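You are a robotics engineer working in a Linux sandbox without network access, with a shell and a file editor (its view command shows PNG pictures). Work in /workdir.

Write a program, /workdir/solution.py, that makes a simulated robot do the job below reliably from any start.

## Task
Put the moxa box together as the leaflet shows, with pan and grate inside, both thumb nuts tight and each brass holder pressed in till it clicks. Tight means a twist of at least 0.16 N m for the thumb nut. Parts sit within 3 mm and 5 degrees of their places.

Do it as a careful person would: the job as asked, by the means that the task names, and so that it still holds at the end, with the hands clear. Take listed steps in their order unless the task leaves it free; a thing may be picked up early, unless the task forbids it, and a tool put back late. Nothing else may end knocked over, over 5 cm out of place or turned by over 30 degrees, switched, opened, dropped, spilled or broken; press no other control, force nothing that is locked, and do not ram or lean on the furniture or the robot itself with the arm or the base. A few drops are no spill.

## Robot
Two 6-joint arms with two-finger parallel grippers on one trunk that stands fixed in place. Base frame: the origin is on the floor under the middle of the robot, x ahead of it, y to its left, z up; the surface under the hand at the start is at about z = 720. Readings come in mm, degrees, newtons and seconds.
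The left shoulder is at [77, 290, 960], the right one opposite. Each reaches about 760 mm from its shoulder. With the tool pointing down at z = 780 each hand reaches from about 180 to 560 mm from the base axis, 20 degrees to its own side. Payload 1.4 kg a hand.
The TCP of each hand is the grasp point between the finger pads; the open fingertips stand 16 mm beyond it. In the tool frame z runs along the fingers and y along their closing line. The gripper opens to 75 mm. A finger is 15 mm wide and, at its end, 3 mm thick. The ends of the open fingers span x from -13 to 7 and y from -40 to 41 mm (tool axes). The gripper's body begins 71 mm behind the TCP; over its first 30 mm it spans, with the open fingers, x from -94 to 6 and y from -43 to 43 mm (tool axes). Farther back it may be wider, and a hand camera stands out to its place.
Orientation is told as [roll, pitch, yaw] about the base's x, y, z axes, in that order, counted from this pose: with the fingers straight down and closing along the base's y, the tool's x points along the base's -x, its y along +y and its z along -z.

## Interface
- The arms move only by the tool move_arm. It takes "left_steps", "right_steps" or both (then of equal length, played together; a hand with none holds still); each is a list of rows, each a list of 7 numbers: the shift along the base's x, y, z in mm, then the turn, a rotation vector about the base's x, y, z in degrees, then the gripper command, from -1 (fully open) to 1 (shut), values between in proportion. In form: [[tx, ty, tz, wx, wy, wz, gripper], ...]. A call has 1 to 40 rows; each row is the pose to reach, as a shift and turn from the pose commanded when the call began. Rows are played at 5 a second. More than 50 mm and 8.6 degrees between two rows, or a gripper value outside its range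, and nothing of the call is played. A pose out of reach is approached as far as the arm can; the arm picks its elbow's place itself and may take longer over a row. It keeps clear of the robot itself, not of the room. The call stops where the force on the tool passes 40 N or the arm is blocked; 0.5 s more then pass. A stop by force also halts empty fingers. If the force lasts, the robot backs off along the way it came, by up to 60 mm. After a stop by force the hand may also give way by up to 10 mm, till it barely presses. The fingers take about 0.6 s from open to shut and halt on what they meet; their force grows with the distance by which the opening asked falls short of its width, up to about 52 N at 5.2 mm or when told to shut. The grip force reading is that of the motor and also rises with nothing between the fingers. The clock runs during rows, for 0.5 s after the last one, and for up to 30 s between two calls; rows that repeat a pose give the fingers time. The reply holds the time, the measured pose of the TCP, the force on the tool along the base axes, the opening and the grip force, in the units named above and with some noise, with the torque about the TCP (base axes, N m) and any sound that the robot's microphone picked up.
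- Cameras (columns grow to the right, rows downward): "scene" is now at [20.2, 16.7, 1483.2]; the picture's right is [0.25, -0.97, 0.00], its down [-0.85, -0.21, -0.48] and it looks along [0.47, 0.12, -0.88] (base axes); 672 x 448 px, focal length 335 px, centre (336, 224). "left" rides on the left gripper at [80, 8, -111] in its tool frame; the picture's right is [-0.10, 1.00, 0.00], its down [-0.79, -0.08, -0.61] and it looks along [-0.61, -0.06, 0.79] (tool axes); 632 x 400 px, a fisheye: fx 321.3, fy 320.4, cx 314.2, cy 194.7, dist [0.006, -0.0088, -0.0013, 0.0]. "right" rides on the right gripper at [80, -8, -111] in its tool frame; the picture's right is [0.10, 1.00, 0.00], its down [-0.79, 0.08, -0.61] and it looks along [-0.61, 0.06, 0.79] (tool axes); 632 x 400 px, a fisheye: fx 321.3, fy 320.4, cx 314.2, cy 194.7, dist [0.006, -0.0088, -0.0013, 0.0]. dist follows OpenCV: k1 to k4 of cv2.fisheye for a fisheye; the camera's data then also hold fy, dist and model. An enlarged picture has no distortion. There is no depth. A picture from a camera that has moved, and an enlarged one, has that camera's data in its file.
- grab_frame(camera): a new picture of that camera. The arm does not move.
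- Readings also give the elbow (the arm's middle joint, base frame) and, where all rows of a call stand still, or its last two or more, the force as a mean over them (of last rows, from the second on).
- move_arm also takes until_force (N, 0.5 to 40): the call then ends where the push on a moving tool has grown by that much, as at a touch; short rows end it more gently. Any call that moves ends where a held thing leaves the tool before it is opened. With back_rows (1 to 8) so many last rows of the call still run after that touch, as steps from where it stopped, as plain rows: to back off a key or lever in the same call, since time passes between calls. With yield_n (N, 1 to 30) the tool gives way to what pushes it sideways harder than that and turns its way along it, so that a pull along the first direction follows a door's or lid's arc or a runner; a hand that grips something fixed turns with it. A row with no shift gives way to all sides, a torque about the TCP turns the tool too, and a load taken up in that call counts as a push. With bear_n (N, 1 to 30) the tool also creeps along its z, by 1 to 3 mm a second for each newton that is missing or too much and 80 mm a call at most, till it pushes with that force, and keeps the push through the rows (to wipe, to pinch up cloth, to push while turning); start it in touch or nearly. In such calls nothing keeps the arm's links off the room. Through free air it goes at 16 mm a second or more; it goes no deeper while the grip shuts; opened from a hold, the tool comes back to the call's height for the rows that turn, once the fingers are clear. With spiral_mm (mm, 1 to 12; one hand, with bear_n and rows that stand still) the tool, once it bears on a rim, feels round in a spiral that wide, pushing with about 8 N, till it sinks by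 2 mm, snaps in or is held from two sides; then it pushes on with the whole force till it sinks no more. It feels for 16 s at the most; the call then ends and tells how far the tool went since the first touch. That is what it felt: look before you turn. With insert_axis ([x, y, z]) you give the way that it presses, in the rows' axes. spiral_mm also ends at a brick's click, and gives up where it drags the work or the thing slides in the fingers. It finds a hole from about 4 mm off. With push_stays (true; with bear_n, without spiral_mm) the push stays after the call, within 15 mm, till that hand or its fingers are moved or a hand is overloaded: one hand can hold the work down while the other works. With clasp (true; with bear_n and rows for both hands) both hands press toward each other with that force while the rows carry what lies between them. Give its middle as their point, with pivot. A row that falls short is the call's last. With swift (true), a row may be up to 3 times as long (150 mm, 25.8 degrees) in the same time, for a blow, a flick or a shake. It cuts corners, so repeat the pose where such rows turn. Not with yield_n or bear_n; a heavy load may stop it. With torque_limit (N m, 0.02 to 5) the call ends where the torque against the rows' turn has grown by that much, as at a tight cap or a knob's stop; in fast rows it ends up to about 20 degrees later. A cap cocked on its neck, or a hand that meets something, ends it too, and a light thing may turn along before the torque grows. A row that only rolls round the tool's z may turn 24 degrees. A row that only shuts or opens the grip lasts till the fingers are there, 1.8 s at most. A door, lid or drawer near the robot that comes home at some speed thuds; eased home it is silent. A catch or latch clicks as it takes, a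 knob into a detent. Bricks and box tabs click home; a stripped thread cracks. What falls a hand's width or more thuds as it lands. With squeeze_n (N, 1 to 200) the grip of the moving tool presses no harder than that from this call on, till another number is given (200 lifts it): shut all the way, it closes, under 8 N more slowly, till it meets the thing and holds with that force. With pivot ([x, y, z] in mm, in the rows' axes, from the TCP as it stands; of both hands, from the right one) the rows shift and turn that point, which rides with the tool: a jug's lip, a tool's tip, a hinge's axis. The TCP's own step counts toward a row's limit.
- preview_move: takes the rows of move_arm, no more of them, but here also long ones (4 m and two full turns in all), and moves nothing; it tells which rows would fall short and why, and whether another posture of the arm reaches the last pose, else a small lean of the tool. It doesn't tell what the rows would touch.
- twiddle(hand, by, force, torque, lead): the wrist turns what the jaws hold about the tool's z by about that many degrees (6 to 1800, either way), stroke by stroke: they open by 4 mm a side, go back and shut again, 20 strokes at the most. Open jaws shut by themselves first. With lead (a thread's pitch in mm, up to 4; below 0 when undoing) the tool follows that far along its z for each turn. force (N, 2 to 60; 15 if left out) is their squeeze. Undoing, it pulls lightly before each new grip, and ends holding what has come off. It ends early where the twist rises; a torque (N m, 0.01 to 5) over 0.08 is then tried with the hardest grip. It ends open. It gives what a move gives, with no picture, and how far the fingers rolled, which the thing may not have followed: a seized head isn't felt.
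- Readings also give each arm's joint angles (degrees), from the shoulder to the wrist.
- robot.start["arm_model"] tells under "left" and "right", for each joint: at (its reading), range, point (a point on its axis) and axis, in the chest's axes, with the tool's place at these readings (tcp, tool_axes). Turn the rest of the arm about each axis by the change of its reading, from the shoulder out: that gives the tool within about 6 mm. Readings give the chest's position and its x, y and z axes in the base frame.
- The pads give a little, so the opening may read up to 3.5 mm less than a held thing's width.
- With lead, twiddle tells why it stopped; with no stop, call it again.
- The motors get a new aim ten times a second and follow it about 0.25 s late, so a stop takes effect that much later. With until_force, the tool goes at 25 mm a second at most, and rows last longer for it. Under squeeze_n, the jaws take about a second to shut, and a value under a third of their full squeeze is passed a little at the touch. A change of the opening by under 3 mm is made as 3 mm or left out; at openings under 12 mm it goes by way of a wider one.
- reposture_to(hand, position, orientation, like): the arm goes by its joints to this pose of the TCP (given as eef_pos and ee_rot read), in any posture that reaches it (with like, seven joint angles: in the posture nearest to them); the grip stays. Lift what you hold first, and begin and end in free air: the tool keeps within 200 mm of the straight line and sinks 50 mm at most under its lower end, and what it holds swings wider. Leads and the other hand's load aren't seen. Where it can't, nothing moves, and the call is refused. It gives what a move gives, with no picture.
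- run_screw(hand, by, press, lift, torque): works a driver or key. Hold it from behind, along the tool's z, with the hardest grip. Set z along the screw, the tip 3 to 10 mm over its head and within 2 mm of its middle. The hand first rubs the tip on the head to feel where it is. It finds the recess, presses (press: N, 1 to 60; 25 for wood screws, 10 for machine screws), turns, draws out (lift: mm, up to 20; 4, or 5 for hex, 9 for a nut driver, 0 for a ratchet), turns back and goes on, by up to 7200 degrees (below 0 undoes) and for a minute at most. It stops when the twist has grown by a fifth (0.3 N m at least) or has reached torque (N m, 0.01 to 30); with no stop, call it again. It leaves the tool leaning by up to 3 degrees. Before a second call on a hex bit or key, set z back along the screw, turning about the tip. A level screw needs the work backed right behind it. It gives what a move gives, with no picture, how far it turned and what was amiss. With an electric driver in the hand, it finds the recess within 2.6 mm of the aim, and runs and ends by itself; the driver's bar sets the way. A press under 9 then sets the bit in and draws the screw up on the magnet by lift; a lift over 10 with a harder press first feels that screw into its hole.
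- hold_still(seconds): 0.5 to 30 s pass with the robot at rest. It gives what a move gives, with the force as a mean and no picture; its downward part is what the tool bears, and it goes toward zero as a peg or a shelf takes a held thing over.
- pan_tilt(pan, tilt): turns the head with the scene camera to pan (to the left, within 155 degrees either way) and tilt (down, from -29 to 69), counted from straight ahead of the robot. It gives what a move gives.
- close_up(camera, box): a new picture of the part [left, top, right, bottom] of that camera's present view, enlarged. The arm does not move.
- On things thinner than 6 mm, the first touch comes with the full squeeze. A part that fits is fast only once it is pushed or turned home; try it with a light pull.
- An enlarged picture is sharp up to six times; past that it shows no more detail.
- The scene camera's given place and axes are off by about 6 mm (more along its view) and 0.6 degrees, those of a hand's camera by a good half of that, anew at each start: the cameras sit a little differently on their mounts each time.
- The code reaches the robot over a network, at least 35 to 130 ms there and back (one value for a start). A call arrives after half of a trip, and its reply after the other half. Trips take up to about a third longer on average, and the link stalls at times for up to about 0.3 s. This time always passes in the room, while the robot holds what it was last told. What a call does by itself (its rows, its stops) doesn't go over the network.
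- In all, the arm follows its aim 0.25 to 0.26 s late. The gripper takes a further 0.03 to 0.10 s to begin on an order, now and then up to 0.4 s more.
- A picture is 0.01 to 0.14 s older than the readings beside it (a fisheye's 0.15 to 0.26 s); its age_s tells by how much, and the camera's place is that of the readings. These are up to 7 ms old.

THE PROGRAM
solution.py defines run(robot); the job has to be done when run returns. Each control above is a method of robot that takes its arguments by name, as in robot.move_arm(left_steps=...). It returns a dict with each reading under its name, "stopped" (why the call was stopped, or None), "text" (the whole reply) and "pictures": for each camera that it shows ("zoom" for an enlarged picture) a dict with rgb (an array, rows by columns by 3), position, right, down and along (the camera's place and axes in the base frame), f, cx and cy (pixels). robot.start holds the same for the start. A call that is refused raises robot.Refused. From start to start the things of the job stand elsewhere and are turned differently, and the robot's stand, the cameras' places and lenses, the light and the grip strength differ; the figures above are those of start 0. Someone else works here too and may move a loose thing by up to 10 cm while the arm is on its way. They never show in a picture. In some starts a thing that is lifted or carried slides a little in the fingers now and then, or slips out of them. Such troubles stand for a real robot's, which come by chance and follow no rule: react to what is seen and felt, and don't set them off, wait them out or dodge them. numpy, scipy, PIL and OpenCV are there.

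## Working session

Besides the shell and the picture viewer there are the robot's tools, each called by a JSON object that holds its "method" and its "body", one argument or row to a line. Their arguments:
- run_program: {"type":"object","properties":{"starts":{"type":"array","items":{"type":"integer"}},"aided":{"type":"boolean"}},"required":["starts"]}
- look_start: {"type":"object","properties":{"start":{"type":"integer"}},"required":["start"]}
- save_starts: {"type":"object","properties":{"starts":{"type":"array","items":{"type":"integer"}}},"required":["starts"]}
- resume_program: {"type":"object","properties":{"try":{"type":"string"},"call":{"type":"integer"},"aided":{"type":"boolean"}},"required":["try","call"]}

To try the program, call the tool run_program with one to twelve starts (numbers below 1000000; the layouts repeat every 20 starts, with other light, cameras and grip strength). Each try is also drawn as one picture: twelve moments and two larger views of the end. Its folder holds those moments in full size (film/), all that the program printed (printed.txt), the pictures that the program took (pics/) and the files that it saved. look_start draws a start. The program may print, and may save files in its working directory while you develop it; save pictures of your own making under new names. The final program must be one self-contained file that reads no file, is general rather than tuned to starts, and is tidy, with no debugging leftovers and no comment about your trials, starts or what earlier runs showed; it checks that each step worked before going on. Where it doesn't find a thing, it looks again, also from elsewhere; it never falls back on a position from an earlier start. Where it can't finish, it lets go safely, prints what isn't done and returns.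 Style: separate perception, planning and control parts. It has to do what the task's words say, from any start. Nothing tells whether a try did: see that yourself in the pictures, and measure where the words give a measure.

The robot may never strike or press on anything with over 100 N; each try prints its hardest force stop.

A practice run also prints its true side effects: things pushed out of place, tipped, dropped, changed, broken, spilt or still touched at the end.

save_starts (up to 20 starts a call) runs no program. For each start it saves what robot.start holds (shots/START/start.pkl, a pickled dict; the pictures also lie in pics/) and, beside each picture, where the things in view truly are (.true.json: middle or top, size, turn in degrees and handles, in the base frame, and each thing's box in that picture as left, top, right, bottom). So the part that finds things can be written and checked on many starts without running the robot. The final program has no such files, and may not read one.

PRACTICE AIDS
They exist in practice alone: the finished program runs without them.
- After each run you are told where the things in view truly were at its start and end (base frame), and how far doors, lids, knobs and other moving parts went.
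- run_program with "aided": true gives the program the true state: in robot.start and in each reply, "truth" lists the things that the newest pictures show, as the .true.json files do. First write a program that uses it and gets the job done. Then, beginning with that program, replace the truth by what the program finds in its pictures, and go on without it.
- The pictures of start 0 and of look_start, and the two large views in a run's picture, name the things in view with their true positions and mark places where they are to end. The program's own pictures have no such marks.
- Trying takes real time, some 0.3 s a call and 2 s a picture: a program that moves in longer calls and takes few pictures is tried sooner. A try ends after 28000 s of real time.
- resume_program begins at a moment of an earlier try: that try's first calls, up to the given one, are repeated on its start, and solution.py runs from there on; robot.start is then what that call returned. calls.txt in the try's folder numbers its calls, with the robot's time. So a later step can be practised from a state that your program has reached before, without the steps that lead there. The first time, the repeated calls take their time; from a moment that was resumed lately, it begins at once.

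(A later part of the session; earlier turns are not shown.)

```bash
cd /workdir && ls && wc -l src/*.py
```

```text
dev
pics
runs
shots
solution.py
src
start0
tools
v
    15 src/00_head.py
   345 src/10_geometry.py
   174 src/20_kit.py
   122 src/25_robot.py
   244 src/30_fit.py
   174 src/35_calibration.py
   260 src/40_survey.py
    63 src/45_inspect.py
   397 src/50_planning.py
   183 src/60_control.py
   233 src/65_skills.py
   240 src/70_job.py
  2450 total
```

```bash
cd /workdir && cat src/00_head.py src/10_geometry.py src/20_kit.py src/25_robot.py
```

```text
"""Puts the moxa box together: pan, grate, lid, two thumb nuts, four brass holders, four sticks.

Lengths are in mm, forces in N and angles in radians, unless a name or comment says degrees.
The parts of this file, in order: geometry, the kit, perception, planning, control, the job.
"""
import contextlib
import functools
import itertools
from dataclasses import dataclass, replace

import cv2
import numpy as np
from scipy.optimize import linprog
from scipy.spatial.transform import Rotation


# ======================================================================================
# Geometry
# ======================================================================================

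rad, deg, norm, inv = np.radians, np.degrees, np.linalg.norm, np.linalg.inv
UP = np.array([0.0, 0.0, 1.0])


def unit(v):
    return v / np.maximum(norm(v, axis=-1, keepdims=True), 1e-9)


def rot_x(a):
    c, s = np.cos(a), np.sin(a)
    return np.array([[1, 0, 0], [0, c, -s], [0, s, c]])


def rot_y(a):
    c, s = np.cos(a), np.sin(a)
    return np.array([[c, 0, s], [0, 1, 0], [-s, 0, c]])


def rot_z(a):
    c, s = np.cos(a), np.sin(a)
    return np.array([[c, -s, 0], [s, c, 0], [0, 0, 1]])


def rot_of(vector):
    return cv2.Rodrigues(np.asarray(vector, float))[0]


def rot_vector(R):
    return Rotation.from_matrix(R).as_rotvec()


def rot_between(a, b):
    """The smallest rotation that takes the direction a to the direction b."""
    axis = np.cross(a, b)
    return rot_of(unit(axis) * np.arctan2(norm(axis), a @ b))


def angle_between(a, b):
    return np.arctan2(norm(np.cross(a, b)), a @ b)


def wrap(angle, period=2 * np.pi):
    return (angle + period / 2) % period - period / 2


def pose(R=None, at=(0, 0, 0)):
    T = np.eye(4)
    if R is not None:
        T[:3, :3] = R
    T[:3, 3] = at
    return T


def apply(T, points):
    return np.asarray(points, float) @ T[:3, :3].T + T[:3, 3]


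def shifted(T, by):
    return pose(T[:3, :3], T[:3, 3] + by)


def turned(T, R, about):
    """The pose T turned by R about a point."""
    return pose(R @ T[:3, :3], about + R @ (T[:3, 3] - about))


def moved(T, step, about):
    """The pose T after a step: a shift, and a rotation vector about a point."""
    return shifted(turned(T, rot_of(step[3:]), about), step[:3])


def step_between(A, B, about):
    """The step about a point that takes the pose A to the pose B."""
    D = B @ inv(A)
    return np.r_[apply(D, about) - about, rot_vector(D[:3, :3])]


def heading(v):
    return np.arctan2(v[1], v[0])


def spread(length, spacing, least=1):
    """Fractions that lie evenly along a length."""
    n = max(least, int(length / spacing))
    return (np.arange(n) + 0.5) / n


def line(a, b, spacing):
    """Points along a straight edge, and its direction at each."""
    t = spread(norm(b - a), spacing)[:, None]
    return a + t * (b - a), np.tile(unit(b - a), (len(t), 1))


def stacked(groups):
    """Joins tuples of arrays, column by column."""
    return [np.concatenate(column) for column in zip(*groups)]


class Rect:
    """A rectangular outline in a plane."""

    def __init__(self, size_x, size_y, x=0.0, y=0.0):
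        self.half = np.array([size_x, size_y]) / 2
        self.centre = np.array([x, y], float)
        self.reach = norm(self.half)

    def distance(self, xy):
        d = np.abs(xy - self.centre) - self.half
        return norm(np.maximum(d, 0), axis=-1) + np.minimum(d.max(-1), 0)

    def normal(self, xy):
        p = xy - self.centre
        return np.sign(p) * np.eye(2)[(np.abs(p) - self.half).argmax(-1)]

    def span(self, origin, rays):
        """Where rays enter and leave the outline."""
        a = (self.centre - self.half - origin) / rays
        b = (self.centre + self.half - origin) / rays
        return np.minimum(a, b).max(-1), np.maximum(a, b).min(-1)

    def uprights(self, eye):
        """Where a solid with this outline shows upright edges."""
        return self.centre + self.half * np.array([[1, 1], [-1, 1], [-1, -1], [1, -1]])

    def rim(self, spacing):
        """Points along the outline, and its direction at each."""
        corners = self.uprights(None)
        return stacked(line(a, b, spacing) for a, b in zip(corners, np.roll(corners, -1, 0)))


class Disc:
    """A round outline in a plane."""

    def __init__(self, diameter, x=0.0, y=0.0):
        self.reach = diameter / 2
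        self.centre = np.array([x, y], float)

    def distance(self, xy):
        return norm(xy - self.centre, axis=-1) - self.reach

    def normal(self, xy):
        return unit(xy - self.centre)

    def span(self, origin, rays):
        p = origin - self.centre
        a, b = (rays * rays).sum(-1), rays @ p
        square = b * b - a * (p @ p - self.reach ** 2)
        root = np.sqrt(np.maximum(square, 0))
        return np.where(square > 0, (-b - root) / a, np.inf), np.where(square > 0, (-b + root) / a, -np.inf)

    def uprights(self, eye):
        to_eye = eye - self.centre
        if norm(to_eye) <= self.reach:
            return np.zeros((0, 2))
        a = heading(to_eye) + np.array([-1, 1]) * np.arccos(self.reach / norm(to_eye))
        return self.centre + self.reach * np.c_[np.cos(a), np.sin(a)]

    def rim(self, spacing):
        a = 2 * np.pi * spread(2 * np.pi * self.reach, spacing, least=10)
        return self.centre + self.reach * np.c_[np.cos(a), np.sin(a)], np.c_[-np.sin(a), np.cos(a)]


def raised(xy, z):
    return np.c_[xy, np.broadcast_to(z, len(xy))]


def slab_distance(side, z, low, high):
    """The distance from an upright solid, given the distance from its outline."""
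    end = np.maximum(low - z, z - high)
    return np.hypot(np.maximum(side, 0), np.maximum(end, 0)) + np.minimum(np.maximum(side, end), 0)


@dataclass(eq=False)
class Prism:
    """An outline drawn up from low to high, with holes right through it."""
    outline: object
    low: float
    high: float
    finish: tuple
    holes: tuple = ()
    sharp: bool = True          # whether its edges are exact enough to measure by

    def distance(self, points):
        side = self.outline.distance(points[..., :2])
        for hole in self.holes:
            side = np.maximum(side, -hole.distance(points[..., :2]))
        return slab_distance(side, points[..., 2], self.low, self.high)

    def hit(self, origin, rays):
        """How far each ray goes till it meets the solid, and the normal and finish there."""
        a, b = (self.low - origin[2]) / rays[:, 2], (self.high - origin[2]) / rays[:, 2]
        enter, leave = self.outline.span(origin[:2], rays[:, :2])
        near, far = np.maximum(np.minimum(a, b), enter), np.minimum(np.maximum(a, b), leave)
        met = np.flatnonzero((near < far) & (near > 0))
        depth, normals = np.full(len(rays), np.inf), np.zeros((len(rays), 3))
        if len(met):
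            rays, near, far, side = rays[met], near[met], far[met], near[met] == enter[met]
            facing = np.outer(-np.sign(rays[:, 2]) * ~side, UP)
            facing[side, :2] = self.outline.normal(origin[:2] + near[side, None] * rays[side, :2])
            for hole in self.holes:
                enter, leave = hole.span(origin[:2], rays[:, :2])
                inside = (enter <= near) & (near <= leave)
                near = np.where(inside, leave, near)
                facing[inside] = raised(-hole.normal(origin[:2] + near[inside, None] * rays[inside, :2]), 0)
            depth[met], normals[met] = np.where(near < far, near, np.inf), facing
        return depth, normals, np.broadcast_to(self.finish, (len(depth), 4))

    def edges(self, eye, spacing):
        """Points on all edges that may show from the eye, and the edge's direction at each."""
        for outline in (self.outline, *self.holes):
            xy, direction = outline.rim(spacing)
            yield raised(xy, self.low), raised(direction, 0)
            yield raised(xy, self.high), raised(direction, 0)
            for corner in outline.uprights(eye[:2]):
                yield line(np.r_[corner, self.low], np.r_[corner, self.high], spacing)

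    def skin(self, spacing):
        xy = self.outline.rim(spacing)[0]
        return np.vstack([raised(xy, self.low), raised(xy, self.high)])


class Lathe:
    """A turned solid. Its profile lists (radius, z, finish up to the next point): out, up and back in."""
    sharp = True

    def __init__(self, profile, x=0.0, y=0.0):
        self.corners = np.array([p[:2] for p in profile], float)
        self.finishes = np.array([p[2] for p in profile[:-1]], float)
        self.starts, self.runs = self.corners[:-1], np.diff(self.corners, axis=0)
        self.normals = unit(self.runs[:, ::-1] * [1, -1])
        self.levels = (self.normals * self.starts).sum(1)
        self.low, self.high = self.corners[:, 1].min(), self.corners[:, 1].max()
        self.outline = Disc(2 * self.corners[:, 0].max(), x, y)
        self.origin = np.array([x, y, 0.0])
        self.drums = [(max(a[0], b[0]), a[1], b[1]) for a, b in zip(self.corners, self.corners[1:]) if b[1] > a[1]]

    def distance(self, points):
        """The distance from the solid with its bore filled."""
        r = norm(points[..., :2] - self.origin[:2], axis=-1)
        return np.min([slab_distance(r - radius, points[..., 2], *ends) for radius, *ends in self.drums], axis=0)

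    def hit(self, origin, rays):
        o, (nr, nz) = origin - self.origin, self.normals.T
        rest, climb = self.levels - nz * o[2], nz * rays[:, 2:]
        a = nr ** 2 * (rays[:, :2] ** 2).sum(1, keepdims=True) - climb ** 2
        b = nr ** 2 * (rays[:, :2] @ o[:2])[:, None] + climb * rest
        root = np.sqrt(np.maximum(b * b - a * (nr ** 2 * (o[:2] @ o[:2]) - rest ** 2), 0))
        t = np.stack([-b - root, -b + root], 1) / a[:, None]
        x, y, z = (o[k] + t * rays[:, k, None, None] for k in range(3))
        dr, dz = np.hypot(x, y) - self.starts[:, 0], z - self.starts[:, 1]
        share = (dr * self.runs[:, 0] + dz * self.runs[:, 1]) / (self.runs ** 2).sum(1)
        t = np.where((np.abs(dr * nr + dz * nz) < 1e-3) & (np.abs(share - 0.5) <= 0.5) & (t > 0), t, np.inf).min(1)
        depth, face = t.min(1), t.argmin(1)
        outward = unit(o[:2] + np.minimum(depth, 1e4)[:, None] * rays[:, :2])
        return depth, np.c_[outward * nr[face, None], nz[face]], self.finishes[face]

    def edges(self, eye, spacing):
        for r, z in self.corners[self.corners[:, 0] > 0]:
            xy, direction = Disc(2 * r).rim(spacing)
            yield self.origin + raised(xy, z), raised(direction, 0)
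        eye = eye - self.origin
        for start, run, (nr, nz), level in zip(self.starts, self.runs, self.normals, self.levels):
            if abs(level - nz * eye[2]) < nr * norm(eye[:2]):
                for a in heading(eye) + np.array([-1, 1]) * np.arccos((level - nz * eye[2]) / nr / norm(eye[:2])):
                    yield line(*(self.origin + rot_z(a) @ [r, 0, z] for r, z in (start, start + run)), spacing)

    def skin(self, spacing):
        return self.origin + np.vstack([raised(Disc(2 * r).rim(spacing)[0], z) for r, low, high in self.drums
                                        for z in np.linspace(low, high, 2 + int((high - low) / spacing))])


class Shape:
    """A rigid thing made of solids; its z is up and its origin under its middle."""

    def __init__(self, name, *solids):
        self.name, self.solids = name, solids
        low, self.height = min(s.low for s in solids), max(s.high for s in solids)
        self.middle = UP * (low + self.height) / 2
        self.radius = max(norm(s.outline.centre) + s.outline.reach for s in solids)
        self.reach = np.hypot(self.radius, (self.height - low) / 2)
        self.round = all(isinstance(s, Lathe) for s in solids)
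        self.skin = np.vstack([s.skin(max(6.0, self.radius / 12)) for s in solids])


@dataclass(eq=False)
class Body:
    """A shape at a pose."""
    shape: Shape
    pose: np.ndarray

    @property
    def middle(self):
        return apply(self.pose, self.shape.middle)

    @property
    def axis(self):
        return self.pose[:3, 2]

    @property
    def tilt(self):
        return angle_between(self.axis, UP)

    @property
    def skin(self):
        return apply(self.pose, self.shape.skin)

    @property
    def flipped(self):
        """The body turned end over end."""
        return self.at(self.pose @ pose(rot_y(np.pi), UP * self.shape.height))

    def at(self, T):
        return Body(self.shape, T)

    def distance(self, points):
        local = (points - self.pose[:3, 3]) @ self.pose[:3, :3]
        return np.min([s.distance(local) for s in self.shape.solids], axis=0)


def cast(bodies, eye, rays, favoured=0):
    """What unit rays from the eye meet: depth, shaded finish and the body's index (-1: nothing).

    The first few bodies may be favoured: they still show where they have sunk a little into the rest.
    """
    depth, look, index = np.full(len(rays), np.inf), np.zeros((len(rays), 4)), np.full(len(rays), -1)
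    for i, body in enumerate(bodies):
        to_middle = body.middle - eye
        near = np.flatnonzero(to_middle @ to_middle - (rays @ to_middle) ** 2 < body.shape.reach ** 2)
        if not len(near):
            continue
        R = body.pose[:3, :3]
        origin, local = (eye - body.pose[:3, 3]) @ R, rays[near] @ R + 1e-12
        for solid in body.shape.solids:
            t, normals, finishes = solid.hit(origin, local)
            t = t + 3.0 * (0 < favoured <= i)
            first = t < depth[near]
            k = near[first]
            depth[k], index[k], look[k] = t[first], i, finishes[first]
            look[k, :3] *= 0.62 + 0.38 * np.maximum(normals[first] @ R[2], -0.5)[:, None]
    return depth, look, index


# ======================================================================================
# The kit: what each thing looks like, and where it belongs
# ======================================================================================

# A finish is red, green, blue and gloss; a glossy face may look brighter or darker than its colour.
WOOD, BEECH, WALNUT = (240, 190, 108, 0), (232, 186, 132, 0), (115, 68, 48, 0)
GREEN, WHITE, BLACK, FLUTED = (148, 163, 135, 0), (232, 227, 216, 0), (60, 57, 57, 0), (34, 33, 33, 0)
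PAPER, BAND, HERB = (255, 250, 228, 0), (50, 115, 70, 0), (160, 148, 95, 0)
STEEL, BRASS = (205, 201, 192, 0.7), (200, 146, 30, 0.45)

HOLES = [(33, -40), (33, 40), (-33, 40), (-33, -40)]        # for the holders, from the box's middle; far ones first
STUDS = [(0, -79), (0, 79)]
NUT_TRAVEL, PITCH = 6.0, 1.0                                # from where a nut's thread takes, down to the lid


def peg(diameter, low, high, finish, x=0.0, y=0.0):
    return Lathe([(diameter / 2, low, finish), (diameter / 2, high, finish), (0, high, None)], x, y)


def plain(finish, *profile):
    return Lathe([(r, z, finish) for r, z in profile])


BOOTH = Shape("booth", Prism(Rect(1400, 1290), -30, 0, WHITE, sharp=False),
              Prism(Rect(20, 1290, 450, 0), -30, 900, WHITE, sharp=False),
              *[Prism(Rect(1400, 20, 0, y), -30, 900, WHITE, sharp=False) for y in (-650, 650)])
BOARD = Shape("board", Prism(Rect(320, 860), 0, 14, GREEN))
CLEATS = Shape("cleats", *[Prism(Rect(10, 144, x, 0), 0, 8, BEECH) for x in (-69.5, 69.5)],
               *[Prism(Rect(92, 10, 0, y), 0, 8, BEECH) for y in (-95.5, 95.5)])
STAND = Shape("stand", Prism(Disc(37), 0, 18, BEECH, (Disc(21),)))
BOX = Shape("box", Prism(Rect(128, 180), 0, 8, WOOD, (Rect(76, 104),)),
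            Prism(Rect(128, 180), 8, 28, WOOD, (Rect(92, 120),)),
            Prism(Rect(128, 180), 28, 60, WOOD, (Rect(108, 136),)),
            *[peg(6, 60, 82, STEEL, *xy) for xy in STUDS])
PAN = Shape("pan", Prism(Rect(90, 118), 0, 4, STEEL, (Rect(80, 108),)), Prism(Rect(80, 108), 0, 2, STEEL),
            peg(16, 2, 18, STEEL))
GRATE = Shape("grate", Prism(Rect(106, 134), 0, 4, BLACK), peg(16, 4, 18, BLACK))
LID = Shape("lid", Prism(Rect(128, 180), 0, 10, WOOD, (*[Disc(25.5, *xy) for xy in HOLES],
                                                       *[Disc(8, *xy) for xy in STUDS])), peg(22, 10, 36, WALNUT))
NUT = Shape("thumb nut", Lathe([(0, 0, BLACK), (12.4, 0, FLUTED), (12.4, 15.7, FLUTED), (10.5, 18, BLACK),
                                (0, 18, None)]))
HOLDER = Shape("brass holder", plain(BRASS, (9.5, 0), (10.5, 0), (12, 2), (12, 18), (15.5, 18), (15.5, 31),
                                     (14.5, 32), (11.5, 32), (9.5, 27), (9.5, 0)))
STICK = Shape("moxa stick", Lathe([(0, 0, HERB), (8, 0, HERB), (9.15, 1.3, PAPER), (9.15, 15.3, BAND),
                                   (9.15, 20.5, PAPER), (9.15, 69.5, BAND), (9.15, 74.7, PAPER), (9.15, 88.7, HERB),
                                   (8, 90, HERB), (0, 90, None)]))

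PLATES = (PAN, GRATE, LID)
COUNTS = {PAN: 1, GRATE: 1, LID: 1, NUT: 2, HOLDER: 4, STICK: 4}
WEIGHTS = {PAN: 0.5, GRATE: 0.9, LID: 1.5, NUT: 0.1, HOLDER: 0.7, STICK: 0.1}
SURE, CONFIRMED = 0.65, 2.0     # how well a part was seen: clearly from afar, and from close by


@dataclass(eq=False)
class Seat:
    """The place of one part: on the box, or on the part that fills another seat."""
    shape: Shape
    place: tuple
    depth: float                # how far over its place the part is when it first meets the seat
    host: "Seat" = None
    part: Body = None
    fast: bool = False          # whether a nut is tight, or a holder has clicked
    turned: float = 0.0         # how far a nut has been run down

    @property
    def done(self):
        return bool(self.part) and (self.fast or self.shape not in (NUT, HOLDER))

    @property
    def proud(self):
        """How far over its place the part is while it is only set in."""
        rest = {NUT: NUT_TRAVEL - PITCH * self.turned / (2 * np.pi), HOLDER: 1.0}.get(self.shape, 0.0)
        return 0.0 if self.fast else max(rest, 0.0)

    @property
    def hover(self):
        """How far above its place the part is held for a look at both."""
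        return self.depth + (42 if self.shape is PAN else 14)


class Scene:
    """The work board with what is fixed to it, the parts that are seated, and those that lie about."""

    def __init__(self, board_pose):
        self.pose = board_pose
        self.booth = Body(BOOTH, board_pose)
        self.board = Body(BOARD, board_pose)
        self.box = Body(BOX, board_pose @ pose(at=(80, 0, 14)))
        self.stands = [Body(STAND, board_pose @ pose(at=(-10, -205 - 63 * i, 14))) for i in range(4)]
        self.fixtures = [self.board, Body(CLEATS, self.box.pose), self.box, *self.stands]
        self.loose = {}             # each part, and how well it was seen
        self.phantoms = []          # what passed for a part from afar, but not from close by
        lid = Seat(LID, (0, 0, 60), 22)
        holders = [Seat(HOLDER, (*xy, -8), 18, lid) for xy in HOLES]
        self.seats = [Seat(PAN, (0, 0, 8), 20), Seat(GRATE, (0, 0, 28), 32), lid,
                      *[Seat(NUT, (*xy, 70), 12) for xy in STUDS], *holders,
                      *[Seat(STICK, (0, 0, 5), 27, holder) for holder in holders]]

    @property
    def seated(self):
        return [seat.part for seat in self.seats if seat.part]

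    def bodies(self, *but):
        return [b for b in (self.booth, *self.fixtures, *self.seated, *self.loose) if b not in but]

    def host(self, seat):
        return seat.host.part if seat.host else self.box

    def goal(self, seat, over=0.0):
        return Body(seat.shape, self.host(seat).pose @ pose(at=np.add(seat.place, UP * over)))

    def sits_in(self, seat, body):
        """Whether a body is where a part that was set into a seat would be."""
        goal = self.goal(seat, seat.proud)
        off = body.middle - goal.middle
        askew = body.shape in PLATES and abs(body.pose[:3, 0] @ goal.pose[:3, 1]) > np.sin(rad(5))
        upright = abs(body.axis[2]) if body.shape is STICK else body.axis[2]
        return norm(off[:2]) < 5 and abs(off[2]) < 3.5 and upright > np.cos(rad(5)) and not askew

    def put(self, seat, seen=None):
        """Notes a part as being in a seat. A lid has some play there, so it stays where it was seen."""
        seat.part = self.goal(seat, seat.proud)
        if seen and seat.shape is LID:
            seat.part = seen.at(pose(rot_z(heading(seen.pose[:, 0])), (*seen.pose[:2, 3], seat.part.pose[2, 3])))

    def adopt(self, seat):
        """Lets a loose part that was clearly seen in an empty seat fill it; returns whether there was one."""
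        for body in self.surely_loose(seat.shape):
            if self.sits_in(seat, body):
                del self.loose[body]
                self.put(seat, body)
                return True
        return False

    def surely_loose(self, shape):
        return {body for body, match in self.loose.items() if body.shape is shape and match > SURE}

    def forget_doubtful(self):
        self.loose = {body: match for body, match in self.loose.items() if match > SURE}

    def dismiss(self, body):
        """Takes a loose part for a mistake."""
        del self.loose[body]
        self.phantoms.append(body)

    def all_found(self, shape):
        """Whether all parts of a kind are seated or were clearly seen."""
        return not self.missing(shape) and all(m > SURE for body, m in self.loose.items() if body.shape is shape)

    def missing(self, shape):
        return COUNTS[shape] - sum(body.shape is shape for body in self.bodies())

    def stand_of(self, body):
        """The stand that a stick is in, or None."""
        return next((stand for stand in self.stands if body.distance(stand.middle) < 0), None)

    def note(self, body, match):
        """Adds a loose part, unless all of its kind are known, or its place is taken or has deceived before."""
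        deceived = sum(b.shape is body.shape and norm(b.middle - body.middle) < 15 for b in self.phantoms)
        if self.missing(body.shape) and self.has_room(body) and deceived < (3 if match > SURE else 1):
            self.loose[body] = match
        return body in self.loose

    def has_room(self, body, *but):
        return all(other.distance(body.middle) > 2 and np.mean(other.distance(body.skin) < -3) < 0.25
                   for other in self.bodies(*but))

    def heights(self, points, *but):
        """The height of the topmost surface under or over each point."""
        eye = points.mean(0) + 1e5 * UP
        rays = unit(points - eye)
        return np.maximum(eye[2] + cast(self.bodies(*but), eye, rays)[0] * rays[:, 2], self.pose[2, 3])


# ======================================================================================
# The robot's own shape
# ======================================================================================

DOWN = np.diag([-1.0, 1.0, -1.0])       # the tool's axes when it points straight down
OPEN = 75.0

# A finger's outline as its camera sees it: x, distance from the pad, z (tool axes).
FINGER_OUTLINE = np.array([(7, 20, -43), (7, 7.8, -14), (7, 3, 13), (6.2, 2.4, 16), (5.2, 0.3, 16), (-4.4, 0, 14),
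                           (-10.4, 0, 8), (-16.6, 0, 1), (-24.6, 0.5, -8), (-40.7, 1.6, -26)])
# A finger's sections: z, the x of its back, its thickness.
FINGER_SECTIONS = [(16, -4, 3), (12, -7, 3.5), (8, -11, 4), (3, -15, 5), (-3, -20, 6), (-10, -27, 7), (-18, -34, 10),
                   (-27, -43, 14), (-37, -58, 18), (-48, -88, 23), (-60, -88, 24), (-71, -88, 24)]


def aimed(azimuth, lean):
    """The tool's axes when it leans from straight down toward an azimuth, with its camera trailing."""
    return rot_z(azimuth) @ rot_y(-lean) @ DOWN


def finger(points, width, side):
    return (np.asarray(points, float) + [0, width / 2, 0]) * [1, side, 1]


@functools.cache
def hand_balls(width):
    """Balls that cover the hand, with a margin that grows toward the wrist: centres (tool axes) and radii."""
    rings = []
    for z, back, thickness in FINGER_SECTIONS:
        xy = Rect(7 - back, thickness, (7 + back) / 2, thickness / 2).rim(3.0 + 0.15 * (16 - z))[0]
        xy = np.vstack([xy, [(x, y) for x in (7, back) for y in (0, thickness)]])
        rings += [(finger(raised(xy, z), width, side), np.full(len(xy), 0.06 * (16 - z))) for side in (-1, 1)]
    body = [(x, y, -86, 19) for x in range(-80, -7, 18) for y in (-32, -11, 11, 32)]
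    camera = [(80, 0, -111, 24), *[(x, 0, -111, 9) for x in range(10, 70, 10)]]
    wrist = [(-44, 0, z, 46) for z in (-120, -145, -170)]
    rest = np.array(body + camera + wrist, float)
    return stacked([*rings, (rest[:, :3], rest[:, 3])])


class Linkage:
    """An arm as it is drawn. Its joints: swing, shoulder, elbow, wrist pitch, wrist yaw, roll."""
    LOW, HIGH = rad([[-148, -88, 2, -72, -88, -118], [148, 118, 165, 88, 88, 118]])
    STIFFNESS = np.array([80, 80, 80, 10, 10, 10]) * 1e3        # N mm to the radian
    OFFSET, UPPER, FORE, WRIST, HAND = 20.0, 264.0, np.array([245.0, 0, 60]), 74.0, np.array([44, 0, 166.3])
    LOWER, KINK = norm(FORE), np.arctan2(FORE[2], FORE[0])
    FLANGE = rot_y(np.pi / 2)
    DECK = Prism(Rect(344, 900), 0, 851, BLACK)

    def __init__(self, side):
        self.outward = 1 if side == "left" else -1
        self.base = np.array([60.0, 300 * self.outward, 960])
        self.foot = Prism(Disc(125, *self.base[:2]), 0, 1020, BLACK)
        self.neighbour = None
        self.keep_off((230, -350 * self.outward))

    def keep_off(self, place):
        """Notes over which place the other hand waits."""
        self.neighbour = Prism(Disc(200, *place[:2]), 1010, 1400, BLACK)

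    def frames(self, q):
        """A point on each joint's axis, the axes, and the tool's pose."""
        swing = rot_z(q[0])
        shoulder = self.base + swing[:, 0] * self.OFFSET
        elbow = shoulder + swing @ rot_y(q[1])[:, 2] * self.UPPER
        wrist = elbow + swing @ rot_y(q[1] + q[2] - np.pi / 2) @ self.FORE
        pitch = swing @ rot_y(q[1] + q[2] + q[3] - np.pi / 2)
        knuckle = wrist + pitch[:, 0] * self.WRIST
        R = pitch @ rot_z(q[4]) @ rot_x(q[5]) @ self.FLANGE
        return (np.array([self.base, shoulder, elbow, wrist, knuckle, knuckle]),
                np.array([UP, swing[:, 1], swing[:, 1], swing[:, 1], pitch[:, 2], R[:, 2]]),
                pose(R, knuckle + R @ self.HAND))

    def tool(self, q):
        return self.frames(q)[2]

    def jacobian(self, q, point):
        """The step about a point on the tool that each joint makes."""
        points, axes, _ = self.frames(q)
        return np.r_[np.cross(axes, point - points).T, axes.T]

    def loads(self, q):
        """Roughly, the torque of the arm's own weight on the shoulder, elbow and wrist joints, in N m."""
        points, axes, T = self.frames(q)
        ends = np.vstack([points[1:], T[:3, 3]])
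        middles, weights = (ends[1:] + ends[:-1]) / 2, np.array([13, 10, 4, 4, 8]) * 1e-3
        moments = np.array([weights[j:] @ (middles[j:] - points[j + 1]) for j in range(4)])
        return moments[:, 0] * axes[1:5, 1] - moments[:, 1] * axes[1:5, 0]

    def solve(self, T, stretch=False):
        """The joints for a tool pose. Where it is out of reach: None, or with stretch the straight arm."""
        R = T[:3, :3]
        p = T[:3, 3] - R @ self.HAND - self.base
        swing = heading(p)
        z = R[:, 2] @ rot_z(swing)
        pitch, yaw = np.arctan2(-z[2], z[0]), np.arcsin(np.clip(z[1], -1, 1))
        rolled = (rot_z(swing) @ rot_y(pitch) @ rot_z(yaw)).T @ R @ self.FLANGE.T
        out, up = np.hypot(p[0], p[1]) - self.OFFSET - self.WRIST * np.cos(pitch), p[2] + self.WRIST * np.sin(pitch)
        cosine = (out ** 2 + up ** 2 - self.UPPER ** 2 - self.LOWER ** 2) / (2 * self.UPPER * self.LOWER)
        if abs(cosine) > 1 and not stretch:
            return None
        bend = np.arccos(np.clip(cosine, -1, 1))
        shoulder = np.arctan2(out, up) - np.arctan2(np.sin(bend), self.UPPER / self.LOWER + np.cos(bend))
        elbow = bend + self.KINK
        return np.array([swing, shoulder, elbow, wrap(pitch - shoulder - elbow + np.pi / 2), yaw,
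                         np.arctan2(rolled[2, 1], rolled[1, 1])])

    def room(self, q):
        """How far the hand is from what the robot keeps it out of: its deck, the arm's foot, the other hand."""
        centres, radii = hand_balls(OPEN)
        points = apply(self.tool(q), centres[-34:])
        return min((solid.distance(points) - radii[-34:]).min() for solid in (self.DECK, self.foot, self.neighbour))

    def within_stops(self, q):
        return q.clip(self.LOW + rad(0.3), self.HIGH - rad(0.3))

    def slack(self, q):
        """How far the joints are from the nearest stop, or the elbow from being nearly straight."""
        if q is None:
            return -np.pi
        return min((q - self.LOW).min(), (self.HIGH - q).min(), q[2] - self.KINK - rad(14))
```

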